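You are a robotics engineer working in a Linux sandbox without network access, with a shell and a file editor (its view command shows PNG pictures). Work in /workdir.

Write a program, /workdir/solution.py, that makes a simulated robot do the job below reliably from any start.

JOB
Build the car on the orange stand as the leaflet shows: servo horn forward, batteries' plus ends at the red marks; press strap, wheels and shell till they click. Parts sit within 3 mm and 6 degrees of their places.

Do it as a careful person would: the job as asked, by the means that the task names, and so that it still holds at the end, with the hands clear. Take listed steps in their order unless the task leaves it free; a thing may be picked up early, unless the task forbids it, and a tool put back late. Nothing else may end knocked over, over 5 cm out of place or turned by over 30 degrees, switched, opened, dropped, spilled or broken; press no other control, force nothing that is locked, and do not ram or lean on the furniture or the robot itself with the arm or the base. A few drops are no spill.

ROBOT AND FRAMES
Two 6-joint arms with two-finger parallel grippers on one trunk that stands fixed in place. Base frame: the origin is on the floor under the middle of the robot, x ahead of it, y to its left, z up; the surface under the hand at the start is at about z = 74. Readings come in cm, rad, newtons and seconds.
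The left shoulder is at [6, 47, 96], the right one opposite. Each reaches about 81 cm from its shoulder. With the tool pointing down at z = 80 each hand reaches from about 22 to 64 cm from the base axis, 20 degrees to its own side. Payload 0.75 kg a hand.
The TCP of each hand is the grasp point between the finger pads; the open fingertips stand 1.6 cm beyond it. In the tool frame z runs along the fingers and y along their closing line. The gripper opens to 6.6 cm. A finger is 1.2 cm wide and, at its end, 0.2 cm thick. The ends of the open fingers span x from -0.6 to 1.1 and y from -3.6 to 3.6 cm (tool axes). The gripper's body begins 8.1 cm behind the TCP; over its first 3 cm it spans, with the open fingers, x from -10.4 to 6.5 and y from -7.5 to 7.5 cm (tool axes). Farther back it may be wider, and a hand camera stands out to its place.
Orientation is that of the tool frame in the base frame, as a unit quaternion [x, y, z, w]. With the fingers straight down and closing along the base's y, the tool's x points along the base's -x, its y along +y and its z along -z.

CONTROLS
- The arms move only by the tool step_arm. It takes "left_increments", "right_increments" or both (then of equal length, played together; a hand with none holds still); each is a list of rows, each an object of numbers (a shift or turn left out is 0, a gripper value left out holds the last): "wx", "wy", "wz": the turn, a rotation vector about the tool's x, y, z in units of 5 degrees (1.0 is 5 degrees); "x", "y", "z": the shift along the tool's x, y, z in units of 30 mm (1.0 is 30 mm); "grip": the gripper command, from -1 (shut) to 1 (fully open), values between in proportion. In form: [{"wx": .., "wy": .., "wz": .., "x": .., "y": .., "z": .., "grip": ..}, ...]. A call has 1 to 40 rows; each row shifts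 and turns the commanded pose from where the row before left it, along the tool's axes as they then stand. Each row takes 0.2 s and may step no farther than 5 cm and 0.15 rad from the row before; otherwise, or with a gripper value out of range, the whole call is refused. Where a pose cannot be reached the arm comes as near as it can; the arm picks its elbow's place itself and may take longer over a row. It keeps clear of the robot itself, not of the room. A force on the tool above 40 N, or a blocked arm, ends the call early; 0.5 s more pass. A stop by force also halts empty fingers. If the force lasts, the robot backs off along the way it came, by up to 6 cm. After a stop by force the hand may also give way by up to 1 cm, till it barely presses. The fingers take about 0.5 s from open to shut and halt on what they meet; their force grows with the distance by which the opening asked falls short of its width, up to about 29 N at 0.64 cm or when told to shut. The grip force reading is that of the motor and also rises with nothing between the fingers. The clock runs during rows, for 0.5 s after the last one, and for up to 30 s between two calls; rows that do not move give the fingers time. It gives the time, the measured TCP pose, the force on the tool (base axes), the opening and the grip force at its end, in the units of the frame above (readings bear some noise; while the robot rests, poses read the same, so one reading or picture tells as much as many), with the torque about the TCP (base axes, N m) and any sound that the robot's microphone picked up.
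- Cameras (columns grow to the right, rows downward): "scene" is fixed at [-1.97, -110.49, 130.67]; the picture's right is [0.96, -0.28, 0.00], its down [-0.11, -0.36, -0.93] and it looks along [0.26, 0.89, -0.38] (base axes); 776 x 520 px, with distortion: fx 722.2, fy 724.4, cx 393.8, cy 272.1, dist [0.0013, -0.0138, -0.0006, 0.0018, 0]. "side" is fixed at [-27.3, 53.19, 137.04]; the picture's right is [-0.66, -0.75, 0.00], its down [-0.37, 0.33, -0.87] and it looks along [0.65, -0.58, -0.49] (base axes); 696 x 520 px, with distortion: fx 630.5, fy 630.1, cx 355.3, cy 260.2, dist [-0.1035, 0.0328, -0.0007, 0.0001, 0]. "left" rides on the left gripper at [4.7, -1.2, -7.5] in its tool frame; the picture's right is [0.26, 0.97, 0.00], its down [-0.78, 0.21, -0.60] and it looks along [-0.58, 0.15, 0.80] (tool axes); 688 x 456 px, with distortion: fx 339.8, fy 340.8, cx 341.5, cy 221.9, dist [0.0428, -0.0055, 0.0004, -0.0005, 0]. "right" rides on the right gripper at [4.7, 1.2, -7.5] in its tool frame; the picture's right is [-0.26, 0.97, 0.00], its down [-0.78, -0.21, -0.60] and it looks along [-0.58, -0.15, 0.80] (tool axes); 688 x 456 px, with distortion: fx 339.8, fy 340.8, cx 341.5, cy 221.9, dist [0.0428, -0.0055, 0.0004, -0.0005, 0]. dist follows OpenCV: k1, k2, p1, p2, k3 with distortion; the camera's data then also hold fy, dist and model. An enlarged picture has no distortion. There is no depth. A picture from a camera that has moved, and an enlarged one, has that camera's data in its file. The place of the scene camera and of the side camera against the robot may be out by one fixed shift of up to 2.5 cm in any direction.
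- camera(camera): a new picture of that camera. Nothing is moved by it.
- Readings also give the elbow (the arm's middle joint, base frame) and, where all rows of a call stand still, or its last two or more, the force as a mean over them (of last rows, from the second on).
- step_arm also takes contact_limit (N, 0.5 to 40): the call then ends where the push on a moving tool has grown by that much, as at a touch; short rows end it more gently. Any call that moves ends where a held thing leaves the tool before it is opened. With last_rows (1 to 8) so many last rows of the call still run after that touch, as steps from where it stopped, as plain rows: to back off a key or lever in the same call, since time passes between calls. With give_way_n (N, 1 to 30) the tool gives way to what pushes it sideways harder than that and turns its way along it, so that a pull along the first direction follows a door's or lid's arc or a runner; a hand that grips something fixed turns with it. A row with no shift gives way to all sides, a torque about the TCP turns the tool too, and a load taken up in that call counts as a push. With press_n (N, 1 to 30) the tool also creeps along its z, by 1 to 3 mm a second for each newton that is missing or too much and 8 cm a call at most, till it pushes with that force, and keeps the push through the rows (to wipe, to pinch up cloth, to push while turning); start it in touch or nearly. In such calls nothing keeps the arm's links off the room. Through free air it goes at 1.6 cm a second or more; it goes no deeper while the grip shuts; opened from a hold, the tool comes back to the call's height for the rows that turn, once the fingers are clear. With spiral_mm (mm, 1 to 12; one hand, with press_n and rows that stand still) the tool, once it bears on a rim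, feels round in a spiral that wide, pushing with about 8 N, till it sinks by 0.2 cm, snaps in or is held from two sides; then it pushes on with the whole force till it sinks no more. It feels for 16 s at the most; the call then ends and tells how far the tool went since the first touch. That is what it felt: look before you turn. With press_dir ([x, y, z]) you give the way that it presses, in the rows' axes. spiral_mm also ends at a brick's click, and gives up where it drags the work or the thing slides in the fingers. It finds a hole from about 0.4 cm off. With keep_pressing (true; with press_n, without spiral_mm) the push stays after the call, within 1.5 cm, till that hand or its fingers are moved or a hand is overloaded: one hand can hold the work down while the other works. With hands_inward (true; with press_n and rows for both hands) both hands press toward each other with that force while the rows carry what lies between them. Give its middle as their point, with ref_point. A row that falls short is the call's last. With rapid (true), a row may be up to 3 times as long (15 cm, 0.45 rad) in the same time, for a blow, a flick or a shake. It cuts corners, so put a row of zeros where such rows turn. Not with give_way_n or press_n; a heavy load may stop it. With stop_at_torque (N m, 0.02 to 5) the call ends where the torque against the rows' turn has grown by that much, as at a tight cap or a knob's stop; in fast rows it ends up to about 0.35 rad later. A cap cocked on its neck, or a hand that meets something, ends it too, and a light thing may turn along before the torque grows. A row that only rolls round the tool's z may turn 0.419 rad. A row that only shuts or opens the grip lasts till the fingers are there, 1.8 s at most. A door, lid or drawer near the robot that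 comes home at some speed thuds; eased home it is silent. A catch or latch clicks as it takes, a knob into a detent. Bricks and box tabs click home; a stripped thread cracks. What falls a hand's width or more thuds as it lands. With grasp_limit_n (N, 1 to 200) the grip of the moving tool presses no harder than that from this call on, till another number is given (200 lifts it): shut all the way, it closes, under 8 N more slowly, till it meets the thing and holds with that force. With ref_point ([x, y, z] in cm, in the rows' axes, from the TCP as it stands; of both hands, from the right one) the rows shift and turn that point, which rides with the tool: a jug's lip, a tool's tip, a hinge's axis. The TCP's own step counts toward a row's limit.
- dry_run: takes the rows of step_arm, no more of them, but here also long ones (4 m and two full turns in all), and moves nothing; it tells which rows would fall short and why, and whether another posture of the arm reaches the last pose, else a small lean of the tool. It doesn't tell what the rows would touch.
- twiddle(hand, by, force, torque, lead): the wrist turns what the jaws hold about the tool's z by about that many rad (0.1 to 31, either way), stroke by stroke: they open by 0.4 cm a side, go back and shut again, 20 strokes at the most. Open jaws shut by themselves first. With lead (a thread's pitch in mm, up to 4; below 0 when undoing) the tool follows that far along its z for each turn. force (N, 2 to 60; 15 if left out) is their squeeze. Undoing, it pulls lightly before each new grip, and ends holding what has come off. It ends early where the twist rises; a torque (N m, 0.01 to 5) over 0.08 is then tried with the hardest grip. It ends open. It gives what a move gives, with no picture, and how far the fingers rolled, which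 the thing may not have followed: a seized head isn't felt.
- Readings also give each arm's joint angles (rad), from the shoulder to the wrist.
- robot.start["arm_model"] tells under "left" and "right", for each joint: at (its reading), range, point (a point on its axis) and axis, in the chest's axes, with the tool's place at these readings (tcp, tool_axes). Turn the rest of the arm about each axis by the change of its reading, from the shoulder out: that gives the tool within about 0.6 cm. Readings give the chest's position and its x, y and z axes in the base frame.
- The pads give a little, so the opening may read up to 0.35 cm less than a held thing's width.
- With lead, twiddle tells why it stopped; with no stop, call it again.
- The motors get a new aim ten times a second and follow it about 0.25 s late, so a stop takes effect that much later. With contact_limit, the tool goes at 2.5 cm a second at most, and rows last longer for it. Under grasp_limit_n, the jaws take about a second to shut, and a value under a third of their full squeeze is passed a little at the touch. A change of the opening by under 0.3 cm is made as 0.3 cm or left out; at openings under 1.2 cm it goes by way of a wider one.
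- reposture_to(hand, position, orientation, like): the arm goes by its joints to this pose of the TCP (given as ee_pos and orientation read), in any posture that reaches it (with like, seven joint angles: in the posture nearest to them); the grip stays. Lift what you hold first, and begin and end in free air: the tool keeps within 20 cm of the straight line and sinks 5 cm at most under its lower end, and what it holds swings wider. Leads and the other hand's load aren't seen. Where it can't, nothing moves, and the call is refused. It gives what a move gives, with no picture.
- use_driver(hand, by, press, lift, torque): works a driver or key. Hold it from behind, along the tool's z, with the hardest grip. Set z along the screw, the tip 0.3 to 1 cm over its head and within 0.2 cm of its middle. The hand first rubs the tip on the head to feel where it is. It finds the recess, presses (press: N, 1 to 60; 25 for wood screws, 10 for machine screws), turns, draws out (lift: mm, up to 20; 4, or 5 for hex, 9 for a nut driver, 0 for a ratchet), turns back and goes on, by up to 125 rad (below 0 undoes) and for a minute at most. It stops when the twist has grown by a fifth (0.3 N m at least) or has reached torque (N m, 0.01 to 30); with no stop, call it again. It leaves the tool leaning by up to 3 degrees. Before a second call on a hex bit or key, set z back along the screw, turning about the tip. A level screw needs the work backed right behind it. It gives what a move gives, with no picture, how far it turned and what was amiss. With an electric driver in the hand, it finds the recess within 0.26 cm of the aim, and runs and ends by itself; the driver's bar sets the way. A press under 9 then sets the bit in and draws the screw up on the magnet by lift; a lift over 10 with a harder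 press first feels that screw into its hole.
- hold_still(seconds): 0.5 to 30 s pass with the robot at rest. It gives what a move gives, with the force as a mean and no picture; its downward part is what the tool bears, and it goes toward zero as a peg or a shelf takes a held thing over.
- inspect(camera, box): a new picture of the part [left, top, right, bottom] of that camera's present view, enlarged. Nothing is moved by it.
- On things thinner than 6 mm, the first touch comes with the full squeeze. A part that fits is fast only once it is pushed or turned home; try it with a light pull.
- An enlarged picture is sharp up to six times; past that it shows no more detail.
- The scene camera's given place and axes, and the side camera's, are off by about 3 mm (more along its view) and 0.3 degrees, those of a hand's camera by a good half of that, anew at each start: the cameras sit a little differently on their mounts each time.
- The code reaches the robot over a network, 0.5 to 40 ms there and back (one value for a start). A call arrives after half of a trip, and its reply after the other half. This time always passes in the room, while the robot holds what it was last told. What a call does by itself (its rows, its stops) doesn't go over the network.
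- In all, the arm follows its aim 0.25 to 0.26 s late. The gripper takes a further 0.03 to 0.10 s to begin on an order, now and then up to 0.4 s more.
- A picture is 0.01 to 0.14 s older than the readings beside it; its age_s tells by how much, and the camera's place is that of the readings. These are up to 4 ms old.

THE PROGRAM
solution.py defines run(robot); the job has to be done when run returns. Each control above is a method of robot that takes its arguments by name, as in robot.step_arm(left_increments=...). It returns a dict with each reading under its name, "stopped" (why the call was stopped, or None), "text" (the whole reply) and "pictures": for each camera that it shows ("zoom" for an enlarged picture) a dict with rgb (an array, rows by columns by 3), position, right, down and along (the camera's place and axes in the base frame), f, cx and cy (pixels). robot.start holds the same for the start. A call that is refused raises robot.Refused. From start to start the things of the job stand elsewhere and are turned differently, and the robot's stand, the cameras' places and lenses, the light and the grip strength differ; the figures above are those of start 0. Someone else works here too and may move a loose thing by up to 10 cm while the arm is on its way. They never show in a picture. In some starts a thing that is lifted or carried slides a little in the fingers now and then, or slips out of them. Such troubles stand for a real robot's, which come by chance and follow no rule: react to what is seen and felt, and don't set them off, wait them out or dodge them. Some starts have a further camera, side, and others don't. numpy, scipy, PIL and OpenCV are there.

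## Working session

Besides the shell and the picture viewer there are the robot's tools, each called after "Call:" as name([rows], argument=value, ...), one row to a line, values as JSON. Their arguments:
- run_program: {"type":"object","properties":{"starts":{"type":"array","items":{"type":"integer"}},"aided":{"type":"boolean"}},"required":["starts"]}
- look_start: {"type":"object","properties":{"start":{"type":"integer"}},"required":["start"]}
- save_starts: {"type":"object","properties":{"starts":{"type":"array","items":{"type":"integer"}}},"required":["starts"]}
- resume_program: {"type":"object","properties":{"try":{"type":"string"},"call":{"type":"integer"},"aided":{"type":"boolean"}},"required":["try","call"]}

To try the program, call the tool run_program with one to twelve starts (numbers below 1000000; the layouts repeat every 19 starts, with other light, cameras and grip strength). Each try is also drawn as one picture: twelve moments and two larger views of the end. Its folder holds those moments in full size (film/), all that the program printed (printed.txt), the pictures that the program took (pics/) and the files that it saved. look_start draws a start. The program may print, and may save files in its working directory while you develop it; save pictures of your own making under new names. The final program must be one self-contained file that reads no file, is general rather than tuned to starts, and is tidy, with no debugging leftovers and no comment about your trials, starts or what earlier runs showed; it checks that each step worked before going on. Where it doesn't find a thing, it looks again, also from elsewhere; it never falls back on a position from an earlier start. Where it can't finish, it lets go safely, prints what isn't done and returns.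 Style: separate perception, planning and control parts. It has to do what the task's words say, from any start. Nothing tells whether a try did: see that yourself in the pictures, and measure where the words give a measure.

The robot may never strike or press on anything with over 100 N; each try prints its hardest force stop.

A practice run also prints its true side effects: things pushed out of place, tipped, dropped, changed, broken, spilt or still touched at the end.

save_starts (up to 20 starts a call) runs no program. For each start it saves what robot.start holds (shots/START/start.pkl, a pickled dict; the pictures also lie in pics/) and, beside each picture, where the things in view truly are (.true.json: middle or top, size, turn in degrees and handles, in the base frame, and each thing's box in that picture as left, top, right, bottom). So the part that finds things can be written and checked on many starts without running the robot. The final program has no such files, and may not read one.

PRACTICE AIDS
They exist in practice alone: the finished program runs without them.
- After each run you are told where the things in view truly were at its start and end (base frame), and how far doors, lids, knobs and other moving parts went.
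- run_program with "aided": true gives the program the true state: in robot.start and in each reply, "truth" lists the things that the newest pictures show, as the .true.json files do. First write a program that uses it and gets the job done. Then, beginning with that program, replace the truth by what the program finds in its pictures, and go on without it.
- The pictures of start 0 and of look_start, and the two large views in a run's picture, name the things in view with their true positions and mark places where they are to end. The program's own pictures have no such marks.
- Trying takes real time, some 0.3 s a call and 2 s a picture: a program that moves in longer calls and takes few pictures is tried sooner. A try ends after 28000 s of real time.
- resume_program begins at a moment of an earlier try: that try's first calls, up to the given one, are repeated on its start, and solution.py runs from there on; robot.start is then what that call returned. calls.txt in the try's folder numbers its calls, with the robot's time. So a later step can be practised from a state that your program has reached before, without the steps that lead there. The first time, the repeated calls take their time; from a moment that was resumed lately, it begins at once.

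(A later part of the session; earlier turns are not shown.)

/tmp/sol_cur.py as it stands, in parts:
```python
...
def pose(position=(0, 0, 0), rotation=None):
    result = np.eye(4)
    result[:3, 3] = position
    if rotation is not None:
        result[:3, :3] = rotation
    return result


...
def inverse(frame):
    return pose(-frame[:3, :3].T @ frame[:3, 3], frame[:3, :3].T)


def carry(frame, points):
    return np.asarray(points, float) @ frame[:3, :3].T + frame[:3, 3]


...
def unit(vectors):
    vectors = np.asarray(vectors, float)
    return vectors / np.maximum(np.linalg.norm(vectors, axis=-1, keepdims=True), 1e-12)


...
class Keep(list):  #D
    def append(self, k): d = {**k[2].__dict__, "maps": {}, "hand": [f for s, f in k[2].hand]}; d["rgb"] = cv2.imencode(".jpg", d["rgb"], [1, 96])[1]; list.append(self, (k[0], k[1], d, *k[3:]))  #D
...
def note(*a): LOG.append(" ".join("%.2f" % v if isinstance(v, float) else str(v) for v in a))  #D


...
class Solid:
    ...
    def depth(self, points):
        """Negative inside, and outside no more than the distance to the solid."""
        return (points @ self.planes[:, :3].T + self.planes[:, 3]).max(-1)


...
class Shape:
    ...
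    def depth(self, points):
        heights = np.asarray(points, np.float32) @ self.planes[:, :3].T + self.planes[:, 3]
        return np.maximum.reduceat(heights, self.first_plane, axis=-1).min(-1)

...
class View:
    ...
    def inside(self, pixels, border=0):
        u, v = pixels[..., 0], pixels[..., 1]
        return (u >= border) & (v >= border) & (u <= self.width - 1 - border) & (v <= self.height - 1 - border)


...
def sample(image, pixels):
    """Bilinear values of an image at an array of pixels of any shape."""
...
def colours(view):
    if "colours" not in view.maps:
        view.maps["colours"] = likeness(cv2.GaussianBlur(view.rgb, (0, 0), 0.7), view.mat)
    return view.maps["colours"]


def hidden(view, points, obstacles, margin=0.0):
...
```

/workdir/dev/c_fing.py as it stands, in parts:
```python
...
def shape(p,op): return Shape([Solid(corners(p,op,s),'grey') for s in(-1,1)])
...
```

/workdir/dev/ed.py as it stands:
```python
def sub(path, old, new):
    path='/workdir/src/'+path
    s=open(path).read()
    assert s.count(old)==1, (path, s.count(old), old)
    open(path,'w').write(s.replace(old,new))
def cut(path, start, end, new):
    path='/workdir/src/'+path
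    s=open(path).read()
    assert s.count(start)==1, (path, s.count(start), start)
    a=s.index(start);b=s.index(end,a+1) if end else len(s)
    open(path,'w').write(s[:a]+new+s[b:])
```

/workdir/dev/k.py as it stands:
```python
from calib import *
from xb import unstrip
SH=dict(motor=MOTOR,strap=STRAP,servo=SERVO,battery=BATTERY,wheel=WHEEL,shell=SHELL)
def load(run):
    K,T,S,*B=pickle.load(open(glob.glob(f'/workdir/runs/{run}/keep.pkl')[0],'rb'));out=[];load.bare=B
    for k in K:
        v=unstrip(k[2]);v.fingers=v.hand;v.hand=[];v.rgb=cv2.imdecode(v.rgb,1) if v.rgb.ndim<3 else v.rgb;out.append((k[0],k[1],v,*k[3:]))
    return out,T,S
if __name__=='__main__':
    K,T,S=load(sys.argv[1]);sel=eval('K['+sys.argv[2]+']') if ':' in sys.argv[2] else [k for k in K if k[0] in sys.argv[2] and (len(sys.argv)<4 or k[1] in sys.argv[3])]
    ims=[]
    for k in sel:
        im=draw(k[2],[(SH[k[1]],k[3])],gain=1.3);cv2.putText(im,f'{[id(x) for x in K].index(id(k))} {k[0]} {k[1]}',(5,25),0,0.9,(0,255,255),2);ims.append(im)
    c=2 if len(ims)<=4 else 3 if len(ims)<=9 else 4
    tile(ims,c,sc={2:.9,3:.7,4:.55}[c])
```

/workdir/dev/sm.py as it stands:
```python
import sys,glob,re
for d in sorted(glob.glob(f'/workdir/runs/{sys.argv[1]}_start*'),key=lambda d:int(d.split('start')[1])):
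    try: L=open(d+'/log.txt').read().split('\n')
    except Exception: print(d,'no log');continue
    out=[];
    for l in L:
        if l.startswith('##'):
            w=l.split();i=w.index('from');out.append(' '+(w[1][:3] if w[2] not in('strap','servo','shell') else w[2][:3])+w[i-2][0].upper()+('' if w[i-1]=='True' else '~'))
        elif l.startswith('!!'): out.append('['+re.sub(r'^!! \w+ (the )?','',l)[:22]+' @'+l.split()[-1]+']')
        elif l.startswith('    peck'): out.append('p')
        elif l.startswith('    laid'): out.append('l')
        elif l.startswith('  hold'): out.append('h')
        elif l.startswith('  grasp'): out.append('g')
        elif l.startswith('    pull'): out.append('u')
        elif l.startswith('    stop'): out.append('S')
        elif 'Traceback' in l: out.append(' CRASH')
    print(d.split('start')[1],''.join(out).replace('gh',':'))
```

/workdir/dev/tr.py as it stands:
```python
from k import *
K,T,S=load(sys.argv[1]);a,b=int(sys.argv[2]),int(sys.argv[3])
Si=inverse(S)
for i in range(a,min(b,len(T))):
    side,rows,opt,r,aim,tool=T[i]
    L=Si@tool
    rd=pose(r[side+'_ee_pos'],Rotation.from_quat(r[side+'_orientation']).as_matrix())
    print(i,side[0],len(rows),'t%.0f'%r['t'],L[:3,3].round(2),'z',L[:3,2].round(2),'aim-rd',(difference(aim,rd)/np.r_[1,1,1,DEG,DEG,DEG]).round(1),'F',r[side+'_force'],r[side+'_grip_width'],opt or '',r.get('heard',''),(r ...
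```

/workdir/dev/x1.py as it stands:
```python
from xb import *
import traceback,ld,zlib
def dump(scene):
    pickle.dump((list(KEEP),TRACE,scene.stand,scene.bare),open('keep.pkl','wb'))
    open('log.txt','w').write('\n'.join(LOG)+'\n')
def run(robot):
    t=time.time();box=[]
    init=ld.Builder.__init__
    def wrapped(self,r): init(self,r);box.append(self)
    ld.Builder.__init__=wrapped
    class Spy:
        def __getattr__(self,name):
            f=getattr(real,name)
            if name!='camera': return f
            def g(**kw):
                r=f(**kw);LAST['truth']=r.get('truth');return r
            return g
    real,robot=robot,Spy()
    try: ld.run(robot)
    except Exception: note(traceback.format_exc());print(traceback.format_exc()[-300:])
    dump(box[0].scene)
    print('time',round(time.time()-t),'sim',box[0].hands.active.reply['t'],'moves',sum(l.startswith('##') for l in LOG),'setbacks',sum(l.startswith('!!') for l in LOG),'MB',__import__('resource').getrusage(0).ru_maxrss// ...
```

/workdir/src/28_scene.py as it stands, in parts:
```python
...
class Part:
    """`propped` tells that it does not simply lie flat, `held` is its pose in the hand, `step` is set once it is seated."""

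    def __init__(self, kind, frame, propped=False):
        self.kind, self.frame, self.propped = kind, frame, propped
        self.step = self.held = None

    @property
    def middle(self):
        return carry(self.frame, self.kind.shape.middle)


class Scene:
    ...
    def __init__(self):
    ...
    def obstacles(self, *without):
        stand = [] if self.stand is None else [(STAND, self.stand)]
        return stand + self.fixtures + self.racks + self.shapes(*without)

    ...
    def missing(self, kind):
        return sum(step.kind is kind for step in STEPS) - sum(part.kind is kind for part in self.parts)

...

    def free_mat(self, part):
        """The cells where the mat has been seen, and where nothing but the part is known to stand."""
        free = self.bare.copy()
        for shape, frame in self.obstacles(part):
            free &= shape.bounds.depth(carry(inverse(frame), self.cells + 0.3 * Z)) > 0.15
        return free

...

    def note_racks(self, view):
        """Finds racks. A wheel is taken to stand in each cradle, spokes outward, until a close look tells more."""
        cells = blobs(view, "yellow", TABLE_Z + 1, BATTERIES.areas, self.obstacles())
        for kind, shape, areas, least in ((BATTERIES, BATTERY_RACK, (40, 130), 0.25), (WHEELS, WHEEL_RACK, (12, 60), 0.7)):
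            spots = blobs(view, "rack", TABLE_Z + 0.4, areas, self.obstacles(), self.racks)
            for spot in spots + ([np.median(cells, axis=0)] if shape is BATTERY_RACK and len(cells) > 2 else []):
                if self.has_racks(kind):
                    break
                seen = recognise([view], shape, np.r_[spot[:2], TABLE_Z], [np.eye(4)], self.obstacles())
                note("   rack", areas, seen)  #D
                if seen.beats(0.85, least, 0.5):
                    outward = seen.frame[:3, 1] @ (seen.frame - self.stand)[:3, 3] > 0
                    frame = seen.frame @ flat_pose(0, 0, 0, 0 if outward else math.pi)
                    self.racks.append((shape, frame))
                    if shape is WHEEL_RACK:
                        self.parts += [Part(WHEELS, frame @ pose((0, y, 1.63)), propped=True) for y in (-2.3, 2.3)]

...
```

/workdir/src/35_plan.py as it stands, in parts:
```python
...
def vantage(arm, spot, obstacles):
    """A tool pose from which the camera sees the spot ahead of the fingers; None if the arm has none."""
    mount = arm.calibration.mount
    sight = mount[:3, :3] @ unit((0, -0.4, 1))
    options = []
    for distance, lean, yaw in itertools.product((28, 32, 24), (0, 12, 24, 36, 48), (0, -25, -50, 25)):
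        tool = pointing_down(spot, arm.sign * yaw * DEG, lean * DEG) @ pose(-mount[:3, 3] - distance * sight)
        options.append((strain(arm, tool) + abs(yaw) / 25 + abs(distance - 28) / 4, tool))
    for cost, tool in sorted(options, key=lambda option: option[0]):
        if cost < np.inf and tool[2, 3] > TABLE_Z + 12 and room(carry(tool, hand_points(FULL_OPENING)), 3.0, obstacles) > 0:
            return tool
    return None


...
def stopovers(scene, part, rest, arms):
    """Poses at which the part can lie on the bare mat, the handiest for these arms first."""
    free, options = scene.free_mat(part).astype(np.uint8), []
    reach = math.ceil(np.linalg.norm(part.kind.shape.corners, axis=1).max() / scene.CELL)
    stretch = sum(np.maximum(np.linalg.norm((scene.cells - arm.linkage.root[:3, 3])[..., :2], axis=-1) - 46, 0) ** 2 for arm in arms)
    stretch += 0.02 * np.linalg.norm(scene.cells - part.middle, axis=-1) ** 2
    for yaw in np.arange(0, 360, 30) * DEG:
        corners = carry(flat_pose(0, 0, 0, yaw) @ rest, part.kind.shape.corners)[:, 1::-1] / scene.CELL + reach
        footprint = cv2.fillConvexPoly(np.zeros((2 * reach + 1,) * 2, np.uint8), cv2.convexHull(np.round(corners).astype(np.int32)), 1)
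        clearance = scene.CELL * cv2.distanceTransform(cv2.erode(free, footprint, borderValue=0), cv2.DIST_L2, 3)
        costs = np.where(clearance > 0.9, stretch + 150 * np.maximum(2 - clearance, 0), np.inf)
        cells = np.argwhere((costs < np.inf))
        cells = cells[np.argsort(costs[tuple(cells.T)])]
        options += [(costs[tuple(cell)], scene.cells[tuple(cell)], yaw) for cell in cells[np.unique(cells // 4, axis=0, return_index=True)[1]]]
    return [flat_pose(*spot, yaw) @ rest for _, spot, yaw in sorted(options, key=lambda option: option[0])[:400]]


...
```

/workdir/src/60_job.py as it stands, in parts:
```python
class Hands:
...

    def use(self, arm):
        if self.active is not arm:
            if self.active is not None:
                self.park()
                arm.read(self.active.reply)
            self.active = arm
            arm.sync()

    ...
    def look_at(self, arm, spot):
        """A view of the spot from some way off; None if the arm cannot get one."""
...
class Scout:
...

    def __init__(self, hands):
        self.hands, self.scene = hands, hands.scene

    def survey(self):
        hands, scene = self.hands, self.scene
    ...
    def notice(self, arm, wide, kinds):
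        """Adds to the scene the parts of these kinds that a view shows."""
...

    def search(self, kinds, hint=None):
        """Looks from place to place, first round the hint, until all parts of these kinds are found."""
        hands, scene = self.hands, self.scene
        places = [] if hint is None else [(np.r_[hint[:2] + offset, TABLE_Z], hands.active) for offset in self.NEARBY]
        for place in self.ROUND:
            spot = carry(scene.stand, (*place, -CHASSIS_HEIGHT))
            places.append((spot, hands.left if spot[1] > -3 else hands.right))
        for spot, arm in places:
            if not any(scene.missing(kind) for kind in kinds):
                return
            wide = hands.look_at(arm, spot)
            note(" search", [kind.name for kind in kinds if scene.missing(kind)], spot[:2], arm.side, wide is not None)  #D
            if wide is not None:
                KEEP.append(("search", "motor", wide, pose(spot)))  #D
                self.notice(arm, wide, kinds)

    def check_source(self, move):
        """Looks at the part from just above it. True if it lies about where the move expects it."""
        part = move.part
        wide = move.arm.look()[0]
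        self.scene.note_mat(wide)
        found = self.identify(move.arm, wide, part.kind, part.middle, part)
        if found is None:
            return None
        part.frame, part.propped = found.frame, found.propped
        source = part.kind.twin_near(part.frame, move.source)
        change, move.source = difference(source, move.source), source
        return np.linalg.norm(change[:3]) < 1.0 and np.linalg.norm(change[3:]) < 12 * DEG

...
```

View /workdir/dev/s.png

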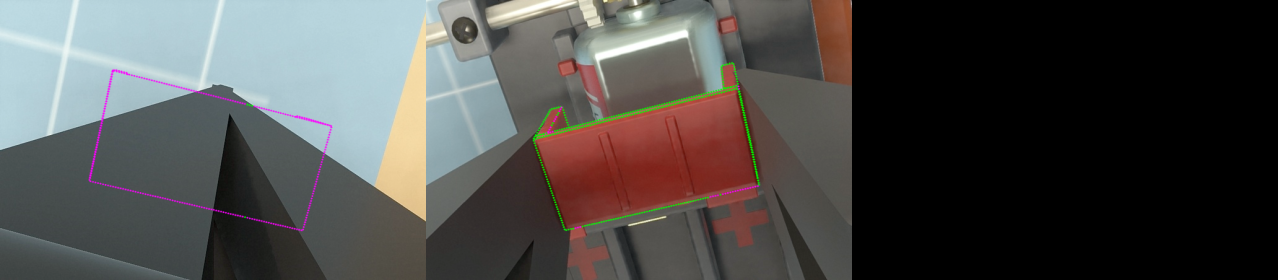

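```bash
cd /workdir/dev; grep "## motor strap" ../runs/027_start96/log.txt; python tr.py 027_start96 79 85; grep -n "" ../runs/027_start96/calls.txt | sed -n '112,124p' | cut -c1-200
```

```text
## motor strap left False from [61.67 11.69 74.63] to [40.   -5.5  74.64] cost 8.89 call 66
## motor strap right True from [40.04  1.03 74.63] to [ 56.27 -15.    80.39] cost 2.00 call 85
79 l 1 t251 [ 8.61 26.42 -4.6 ] z [ 0.3  -0.24 -0.92] aim-rd [ 0.7 -0.4  2.3 -1.1 -1.9 -0. ] F [-3.0, 1.7, -1.9] 4.27   
80 l 1 t252 [ 8.65 26.39 -4.59] z [ 0.3  -0.24 -0.92] aim-rd [ 0.6 -0.4  2.3 -1.  -2.  -0.1] F [-4.4, 1.7, 0.3] 2.38   
81 l 9 t255 [ 8.6  26.41 -2.54] z [ 0.3  -0.24 -0.93] aim-rd [ 0.7 -0.4  2.5 -1.3 -2.1  0. ] F [13.8, -8.5, -2.1] 2.38   
82 l 30 t261 [-13.17   9.41  -2.37] z [ 0.   -0.38 -0.93] aim-rd [ 0.5 -0.6  2.2 -2.1 -1.3 -0.1] F [-6.7, 7.3, -1.7] 2.41   
83 l 9 t265 [-13.31   9.45  -0.35] z [-0.01 -0.38 -0.93] aim-rd [ 0.5 -0.6  2.6 -1.9 -1.7  0.2] F [6.2, -6.6, -1.9] 0.0   
84 l 28 t271 [-19.47  11.71  12.09] z [ 0.19 -0.09 -0.98] aim-rd [ 0.1 -0.2  2.  -1.7 -1.1  0.1] F [7.6, -14.0, 4.6] 6.59   
112:112 204.4 s step_arm
113:113 204.4 s camera
114:114 204.5 s inspect
115:115 220.9 s step_arm
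116:116 221.7 s reposture_to
117:117 230.2 s step_arm
118:118 232.2 s step_arm
119:119 232.2 s camera
120:120 232.4 s inspect
121:121 234.6 s step_arm
122:122 235.9 s step_arm
123:123 238.3 s step_arm
124:124 239.6 s step_arm
```

```bash
cd /workdir/dev; python - <<'EOF'
from ed import *
s='28_scene.py'
cut(s,'    def free_mat(','    def note_racks','''    def vacant(self, *without):
        """The cells where nothing is known to stand."""
        points = self.cells + 0.3 * Z
        return np.all([shape.bounds.depth(carry(inverse(frame), points)) > 0.15 for shape, frame in self.obstacles(*without)], axis=0)

    def in_sight(self, view):
        """The cells where a view would show a small part whole."""
        points = self.cells + 0.8 * Z
        local = carry(inverse(view.frame), points)
        seen = (local[..., 2] > 1) & (np.linalg.norm(local, axis=-1) < 42) & view.inside(view.pixels(local), 10)
        seen[seen] = ~hidden(view, points[seen], [])
        seen = cv2.erode(seen.astype(np.uint8), np.ones((7, 7), np.uint8)) > 0
        seen[seen] = ~hidden(view, points[seen], self.obstacles())
        return seen

    def note_mat(self, view):
        local = carry(inverse(view.frame), self.cells)
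        pixels = view.pixels(local)
        self.bare |= (local[..., 2] > 1) & view.inside(pixels, 4) & (sample(cv2.blur(colours(view)["mat"], (5, 5)), pixels) > 0.4)

''')
sub('35_plan.py','scene.free_mat(part).astype(np.uint8)','(scene.bare & scene.vacant(part)).astype(np.uint8)')
j='60_job.py'
cut(j,'    ROUND = ','    def __init__(self, hands):','''    LOOKS = 12

''')
cut(j,'    def search(self, kinds, hint=None):','    def check_source','''    def search(self, kinds, hint=None):
        """Looks where most is still unseen, near the hint first, until all parts of these kinds are found."""
        hands, scene = self.hands, self.scene
        centre, spread = (carry(scene.stand, (-4, 6, 0)), 24) if hint is None else (hint, 10)
        odds = scene.vacant() / (1 + (np.linalg.norm((scene.cells - centre)[..., :2], axis=-1) / spread) ** 2) ** 2
        odds *= 0.2 + 0.8 * cv2.dilate(scene.bare.astype(np.uint8), np.ones((21, 21), np.uint8))
        for _ in range(self.LOOKS):
            if not any(scene.missing(kind) for kind in kinds):
                return
            scores = cv2.blur(odds, (41, 21)) * np.where(scene.cells[..., 1] * hands.active.sign > -6, 1, 0.6)
            cell = np.unravel_index((scores * self.chance.uniform(0.9, 1, scores.shape)).argmax(), scores.shape)
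            spot = scene.cells[cell]
            arm = hands.active if spot[1] * hands.active.sign > -6 else hands.other
            wide = hands.look_at(arm, spot)
            note(" search", [kind.name for kind in kinds if scene.missing(kind)], spot[:2], arm.side, wide is not None)  #D
            odds *= 1 - 0.7 * np.exp(-(np.linalg.norm(scene.cells - spot, axis=-1) / 8) ** 2)
            if wide is not None:
                KEEP.append(("search", "motor", wide, pose(spot)))  #D
                self.notice(arm, wide, kinds)
                odds[scene.in_sight(wide)] *= 0.05

''')
sub(j,'''        self.hands, self.scene = hands, hands.scene
''','''        self.hands, self.scene = hands, hands.scene
        self.chance = np.random.default_rng(0)
''')
sub(j,'''    def use(self, arm):''','''    @property
    def other(self):
        return self.left if self.active is self.right else self.right

    def use(self, arm):''')
sub('35_plan.py','unit((0, -0.4, 1))','unit((0, -0.3, 1))')
EOF
python -c "import ld"
```

```text
(no output)
```

Call:
run_program(starts=[102,103,105,106], aided=true)

```text
start 102: the program ran to its end; ended at 1838 s after 1003 calls; force stops 0; side effects: none; picture: runs/028_start102/film.png
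truly, at the start (base frame, cm): club motor middle [23.9, -11.8, 74.8], turned -146.0 degrees; steering servo middle [29.4, 5.4, 74.9], turned -39.0 degrees; race battery middle [43.5, -14.6, 74.9], turned 90.0 degrees; race battery middle [43.5, -18.8, 74.9], turned 90.0 degrees; race battery middle [43.5, -23.0, 74.9], turned 90.0 degrees; race battery middle [43.5, -27.2, 74.9], turned 90.0 degrees; motor strap middle [36.5, 10.8, 74.6], turned 52.0 degrees; race wheel middle [29.5, -14.7, 75.6], turned 0.0 degrees; race wheel middle [29.5, -19.3, 75.6], turned 0.0 degrees; race wheel middle [29.5, 19.3, 75.6], turned 180.0 degrees; race wheel middle [29.5, 14.7, 75.6], turned 180.0 degrees; blue body shell middle [52.3, 32.9, 75.9], turned -12.0 degrees; model car leaflet middle [56.0, 0.5, 88.3], turned -91.0 degrees
truly, at the end (base frame, cm): club motor middle [42.1, 0.0, 80.0], turned -180.0 degrees; steering servo middle [34.0, 0.0, 80.2], turned 90.0 degrees; race battery middle [37.8, 0.6, 79.8], turned -90.0 degrees; race battery middle [37.7, -0.7, 79.8], turned 90.0 degrees; race battery middle [37.7, 2.1, 79.8], turned 90.0 degrees; race battery middle [37.8, -2.1, 79.8], turned -90.0 degrees; motor strap middle [41.8, 0.0, 80.4], turned -90.0 degrees; race wheel middle [34.1, -3.0, 80.0], turned 0.0 degrees; race wheel middle [43.5, -3.0, 80.0], turned 0.0 degrees; race wheel middle [43.5, 3.0, 80.0], turned 180.0 degrees; race wheel middle [34.1, 3.0, 80.0], turned 180.0 degrees; blue body shell middle [34.7, 16.2, 75.8], turned -23.0 degrees; green paint pot middle [53.0, -53.0, 76.2], turned -85.0 degrees; junior prize cup middle [46.5, -67.5, 78.9], turned -81.0 degrees; white paint pot middle [53.8, -47.8, 76.2], turned -87.0 degrees; red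 paint pot middle [58.5, -45.5, 76.2], turned -110.0 degrees
Stopped: body shell: no shell can be reached
Not done: body shell
time 780 sim 1838.3 moves 14 setbacks 15 MB 216

start 103: the program ran to its end; ended at 948 s after 534 calls; force stops 1, the hardest at 40 N; side effects: none; picture: runs/028_start103/film.png
truly, at the start (base frame, cm): club motor middle [41.3, -19.2, 74.8], turned 170.0 degrees; steering servo middle [29.7, -9.3, 74.9], turned -11.0 degrees; race battery middle [48.5, -24.6, 74.9], turned 90.0 degrees; race battery middle [48.5, -28.8, 74.9], turned 90.0 degrees; race battery middle [48.5, -33.0, 74.9], turned 90.0 degrees; race battery middle [48.5, -37.2, 74.9], turned 90.0 degrees; motor strap middle [36.9, 21.2, 74.6], turned -129.0 degrees; race wheel middle [34.5, -24.7, 75.6], turned 0.0 degrees; race wheel middle [34.5, -29.3, 75.6], turned 0.0 degrees; race wheel middle [34.5, 9.3, 75.6], turned 180.0 degrees; race wheel middle [34.5, 4.7, 75.6], turned 180.0 degrees; blue body shell middle [46.8, 25.8, 75.9], turned 30.0 degrees; model car leaflet middle [61.0, -7.1, 88.3], turned -90.0 degrees
truly, at the end (base frame, cm): club motor middle [47.2, -10.0, 80.0], turned -180.0 degrees; steering servo middle [39.0, -10.0, 80.2], turned 90.0 degrees; race battery middle [42.7, -10.7, 79.8], turned 90.0 degrees; race battery middle [42.7, -8.0, 79.8], turned 90.0 degrees; race battery middle [42.8, -12.0, 79.8], turned -90.0 degrees; race battery middle [42.8, -9.3, 79.8], turned -90.0 degrees; motor strap middle [46.8, -10.0, 80.4], turned 90.0 degrees; race wheel middle [39.1, -13.0, 80.0], turned 0.0 degrees; race wheel middle [48.5, -13.0, 80.0], turned 0.0 degrees; race wheel middle [48.5, -7.0, 80.0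], turned -180.0 degrees; race wheel middle [39.1, -7.0, 80.0], turned 180.0 degrees; blue body shell middle [43.7, -10.0, 81.1], turned 90.0 degrees; white paint pot middle [58.8, -57.8, 76.2], turned -87.0 degrees; green paint pot middle [58.0, -63.0, 76.2], turned -85.0 degrees; red paint pot middle [63.5, -55.5, 76.2], turned -110.0 degrees; junior prize cup middle [51.5, -77.5, 78.9], turned -81.0 degrees
The car is built.
time 385 sim 948.4 moves 14 setbacks 0 MB 213

start 105: the program ran to its end; ended at 886 s after 532 calls; force stops 0; side effects: none; picture: runs/028_start105/film.png
truly, at the start (base frame, cm): club motor middle [29.2, -16.6, 74.8], turned 141.0 degrees; steering servo middle [46.7, -3.7, 74.9], turned 30.0 degrees; race battery middle [48.5, -29.6, 74.9], turned 90.0 degrees; race battery middle [48.5, -33.8, 74.9], turned 90.0 degrees; race battery middle [48.5, -38.0, 74.9], turned 90.0 degrees; race battery middle [48.5, -42.2, 74.9], turned 90.0 degrees; motor strap middle [36.6, -8.6, 74.6], turned -173.0 degrees; race wheel middle [34.5, -29.7, 75.6], turned 0.0 degrees; race wheel middle [34.5, -34.3, 75.6], turned 0.0 degrees; race wheel middle [34.5, 4.3, 75.6], turned 180.0 degrees; race wheel middle [34.5, -0.3, 75.6], turned 180.0 degrees; blue body shell middle [40.1, 16.5, 75.9], turned -82.0 degrees; model car leaflet middle [61.4, -15.0, 88.3], turned -90.0 degrees; white paint pot middle [58.8, -62.8, 76.2], turned -87.0 degrees; red paint pot middle [63.5, -60.5, 76.2], turned -110.0 degrees; green paint pot middle [58.0, -68.0, 76.2], turned -85.0 degrees
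truly, at the end (base frame, cm): club motor middle [47.1, -15.0, 80.0], turned 180.0 degrees; steering servo middle [39.0, -15.0, 80.2], turned 90.0 degrees; race battery middle [42.8, -14.3, 79.8], turned -90.0 degrees; race battery middle [42.8, -12.9, 79.8], turned 90.0 degrees; race battery middle [42.7, -15.7, 79.8], turned 89.0 degrees; race battery middle [42.8, -17.0, 79.8], turned -90.0 degrees; motor strap middle [46.8, -15.0, 80.4], turned 90.0 degrees; race wheel middle [39.1, -18.0, 80.0], turned 0.0 degrees; race wheel middle [48.5, -18.0, 80.0], turned 0.0 degrees; race wheel middle [48.5, -12.0, 80.0], turned -180.0 degrees; race wheel middle [39.1, -12.0, 80.0], turned 180.0 degrees; blue body shell middle [43.7, -15.0, 81.1], turned 90.0 degrees; white paint pot middle [58.8, -62.8, 76.2], turned -87.0 degrees; green paint pot middle [58.0, -68.0, 76.2], turned -85.0 degrees; red paint pot middle [63.5, -60.5, 76.2], turned -110.0 degrees; blue paint pot middle [64.2, -65.0, 76.2], turned -115.0 degrees
The car is built.
time 378 sim 886.4 moves 13 setbacks 0 MB 219

start 106: the program ran to its end; ended at 1211 s after 761 calls; force stops 0; side effects: none; picture: runs/028_start106/film.png
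truly, at the start (base frame, cm): club motor middle [30.6, -9.4, 74.8], turned 179.0 degrees; steering servo middle [43.3, -3.6, 74.9], turned 54.0 degrees; race battery middle [43.5, -29.6, 74.9], turned 90.0 degrees; race battery middle [43.5, -33.8, 74.9], turned 90.0 degrees; race battery middle [43.5, -38.0, 74.9], turned 90.0 degrees; race battery middle [43.5, -42.2, 74.9], turned 90.0 degrees; motor strap middle [35.3, -27.1, 74.6], turned -175.0 degrees; race wheel middle [29.5, -29.7, 75.6], turned 0.0 degrees; race wheel middle [29.5, -34.3, 75.6], turned 0.0 degrees; race wheel middle [29.5, 4.3, 75.6], turned 180.0 degrees; race wheel middle [29.5, -0.3, 75.6], turned 180.0 degrees; blue body shell middle [38.1, 15.8, 75.9], turned -31.0 degrees; model car leaflet middle [56.4, -15.0, 88.3], turned -90.0 degrees
truly, at the end (base frame, cm): club motor middle [42.2, -15.0, 80.0], turned 180.0 degrees; steering servo middle [34.0, -15.0, 80.2], turned 90.0 degrees; race battery middle [37.8, -14.4, 79.8], turned -90.0 degrees; race battery middle [37.8, -13.0, 79.8], turned 90.0 degrees; race battery middle [37.7, -15.7, 79.8], turned 90.0 degrees; race battery middle [37.8, -17.1, 79.8], turned -90.0 degrees; motor strap middle [41.8, -15.0, 80.4], turned 90.0 degrees; race wheel middle [34.1, -18.0, 80.0], turned 0.0 degrees; race wheel middle [43.5, -18.0, 80.0], turned 0.0 degrees; race wheel middle [43.5, -12.0, 80.0], turned -180.0 degrees; race wheel middle [34.1, -12.0, 80.0], turned 180.0 degrees; blue body shell middle [38.7, -15.0, 81.1], turned 90.0 degrees; white paint pot middle [53.8, -62.8, 76.2], turned -87.0 degrees; red paint pot middle [58.5, -60.5, 76.2], turned -110.0 degrees; green paint pot middle [53.0, -68.0, 76.2], turned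 -85.0 degrees; blue paint pot middle [59.2, -65.0, 76.2], turned -115.0 degrees
The car is built.
time 509 sim 1211.3 moves 17 setbacks 3 MB 229
```

```bash
cd /workdir/dev; python sm.py 028 | cut -c1-420; grep -A22 "## body shell" ../runs/028_start102/log.txt | head -30 | cut -c1-140; grep -B4 -A7 "^!!" ../runs/028_start106/log.txt | cut -c1-130 | head -50
```

```text
102  motR~: motR:l strL:p serL:p batR[battery has moved call @112] batR:l batR:l batR:l batR:lhllhllhl froR:p reaR:pp froL:p reaL:pp sheLg[stopped in row 23 (lef @421][no shell can be reache @447][no shell can be reache @460][no shell can be reache @473][no shell can be reache @486][no shell can be reache @499][no shell can be reache @512][no shell can be reache @524][no shell can be reache @536][no shell can be reac
103  motR:l strL~: strR:p serR:p batR:l batR:l batR:ll batR:l froR:p reaR:p froR:p reaR:pS sheL~: sheR:p
105  motR:l strR:p serR:p batR:l batR:l batR:l batR:l froR:pppp reaR:p froR:p reaR:p sheL~: sheR:p
106  motR~: motR:l strR:p serR:p batR:l batR:l batR:llhllhllhl[battery does not go in @270]h batR:llhllhllhll[battery does not go in @369]h batR:l batR:l froR:p reaR:p froR:p reaR:p sheL~g[stopped in row 14 (lef @548] sheL~: sheR:p
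## body shell left True from [52.73 33.98 74.  ] to [39.18  0.99 79.22] cost 0.71 call 409
   see shell [52.75 33.95 74.  ] yaw -102 up 1.00  0.93 0.76 0.69
    settle [-0.1   0.1   0.03]
    settle [-0.1   0.09  0.05]
  grasp 4.58 4.63 from 6.43 [-0.11  0.09  0.03]
!! Interrupted stopped in row 23 (left hand): the held thing left the tool; the commanded pose is now the measured one call 421
 search ['shell'] [35.   3.5] left True
   see shell [35.68 18.12 74.  ] yaw 63 up 1.00  0.23 0.65 0.69
 search ['shell'] [26.  0.] left True
 search ['shell'] [40.5 22. ] left True
   see shell [35.16 17.01 74.  ] yaw 67 up 1.00  0.44 0.34 0.57
 search ['shell'] [44. -5.] left True
 search ['shell'] [32.  -5.5] left True
 search ['shell'] [18.  -5.5] left True
 search ['shell'] [44.5  9.5] left True
   see shell [34.45 19.15 74.  ] yaw -147 up 1.00  0.19 0.59 0.37
 search ['shell'] [32.  21.5] left True
   see shell [35.66 16.6  74.  ] yaw 68 up 1.00  0.37 0.46 0.85
 search ['shell'] [19.  -5.5] left True
 search ['shell'] [69.  4.] left False
 search ['shell'] [ 36.  -24.5] right True
 search ['shell'] [ 24.  -21.5] right True
 search ['shell'] [28.5  3.5] right True
    settle [-0.11  0.12 -0.17]
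    settle [-0.03  0.13 -0.16]
    settle [-0.12  0.13 -0.09]
    settle [-0.1   0.1  -0.09]
!! Setback the battery does not go in call 270
  hold [ 0.03  0.   -0.03] [ 0.01 -0.89 -0.74] 0.72 0.49 0.95
    settle [ 0.1  -0.    0.03]
    settle [0.08 0.   0.02]
## battery in bay 2 right True from [ 42.02 -38.03  74.93] to [ 36.46 -15.69  80.29] cost 1.33 call 280
   see battery [ 41.86 -38.1   74.92] yaw 0 up 1.00  0.98 0.68 1.00
    settle [-0.04  0.02 -0.  ]
    settle [-0.04  0.01 -0.01]
--
    settle [ 0.01 -0.   -0.  ]
    heel 3 [ 0.34 -0.16 -0.02]
    heel 5 [ 0.51 -0.12 -0.04]
    laid 0.50 -0.08 -0.02
!! Setback the battery does not go in call 369
  hold [ 0.2   0.   -0.36] [0.04 0.87 0.16] 0.82 0.51 0.98
    settle [-0.01  0.05 -0.03]
    settle [-0.02  0.02 -0.04]
## battery in bay 2 right True from [ 41.89 -38.08  74.96] to [ 36.44 -15.7   80.3 ] cost 1.32 call 379
   see battery [ 41.86 -38.04  74.92] yaw 0 up 1.00  0.99 0.71 1.00
    settle [ 0.09  0.01 -0.  ]
    settle [ 0.09  0.   -0.  ]
--
    settle [-0.06  0.21  0.11]
    settle [-0.02  0.04 -0.08]
    settle [-0.02  0.01 -0.07]
  grasp 4.44 4.63 from 6.43 [-0.03  0.01 -0.09]
!! Interrupted stopped in row 14 (left hand): the held thing left the tool; the commanded pose is now the measured one call 548
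 search ['shell'] [37.   8.5] left True
   see shell [39.61  9.99 74.  ] yaw -170 up 1.00  0.97 0.65 1.00
## body shell left False from [39.61  9.99 74.  ] to [35. -1. 74.] cost 2.73 call 550
   see shell [39.6   9.99 74.  ] yaw -170 up 1.00  0.92 0.57 0.65
    settle [-0.12 -0.05 -0.08]
    settle [-0.17 -0.03 -0.07]
    settle [ 0.    0.02 -0.06]
```

```bash
cd /workdir; ls; wc -l src/*.py; ls dev | head -100; cat solution.py
```

```text
dev
pics
runs
shots
solution.py
src
start0
    81 src/00_head.py
    13 src/10_const.py
    72 src/15_shapes.py
   105 src/16_models.py
   102 src/17_kinds.py
   180 src/20_camera.py
   117 src/25_fit.py
   155 src/27_find.py
   200 src/28_scene.py
   124 src/30_kinematics.py
   270 src/35_plan.py
   221 src/50_arm.py
   443 src/60_job.py
  2083 total
__pycache__
ax.py
base.py
c_chassis.py
c_fing.py
c_parts.py
c_parts2.py
calib.py
chassis.pkl
ed.py
em.py
fingers.pkl
grid0.py
hs.py
hy.py
hy2.py
k.py
kp.py
ld.py
lst.py
m_left.png
m_right.png
m_scene.png
mont.py
o1.py
o10.py
o2.py
o3.py
o4.py
o5.py
o6.py
o7.py
o8.py
o9.py
ortho.py
p1.py
p_motor.png
p_servo.png
p_shell.png
p_strap.png
parts3.pkl
pl.py
s.png
s2.png
sheet.py
show.py
sm.py
src_ctx4
src_ctx5
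survey3.pkl
sysid.py
sysid2.py
t1.py
t2.py
t3.py
t4.py
t5.py
t6.py
t7.py
tr.py
x1.py
x2.py
xb.py
import sys; sys.path.insert(0,'/workdir/dev')
from x1 import run
```

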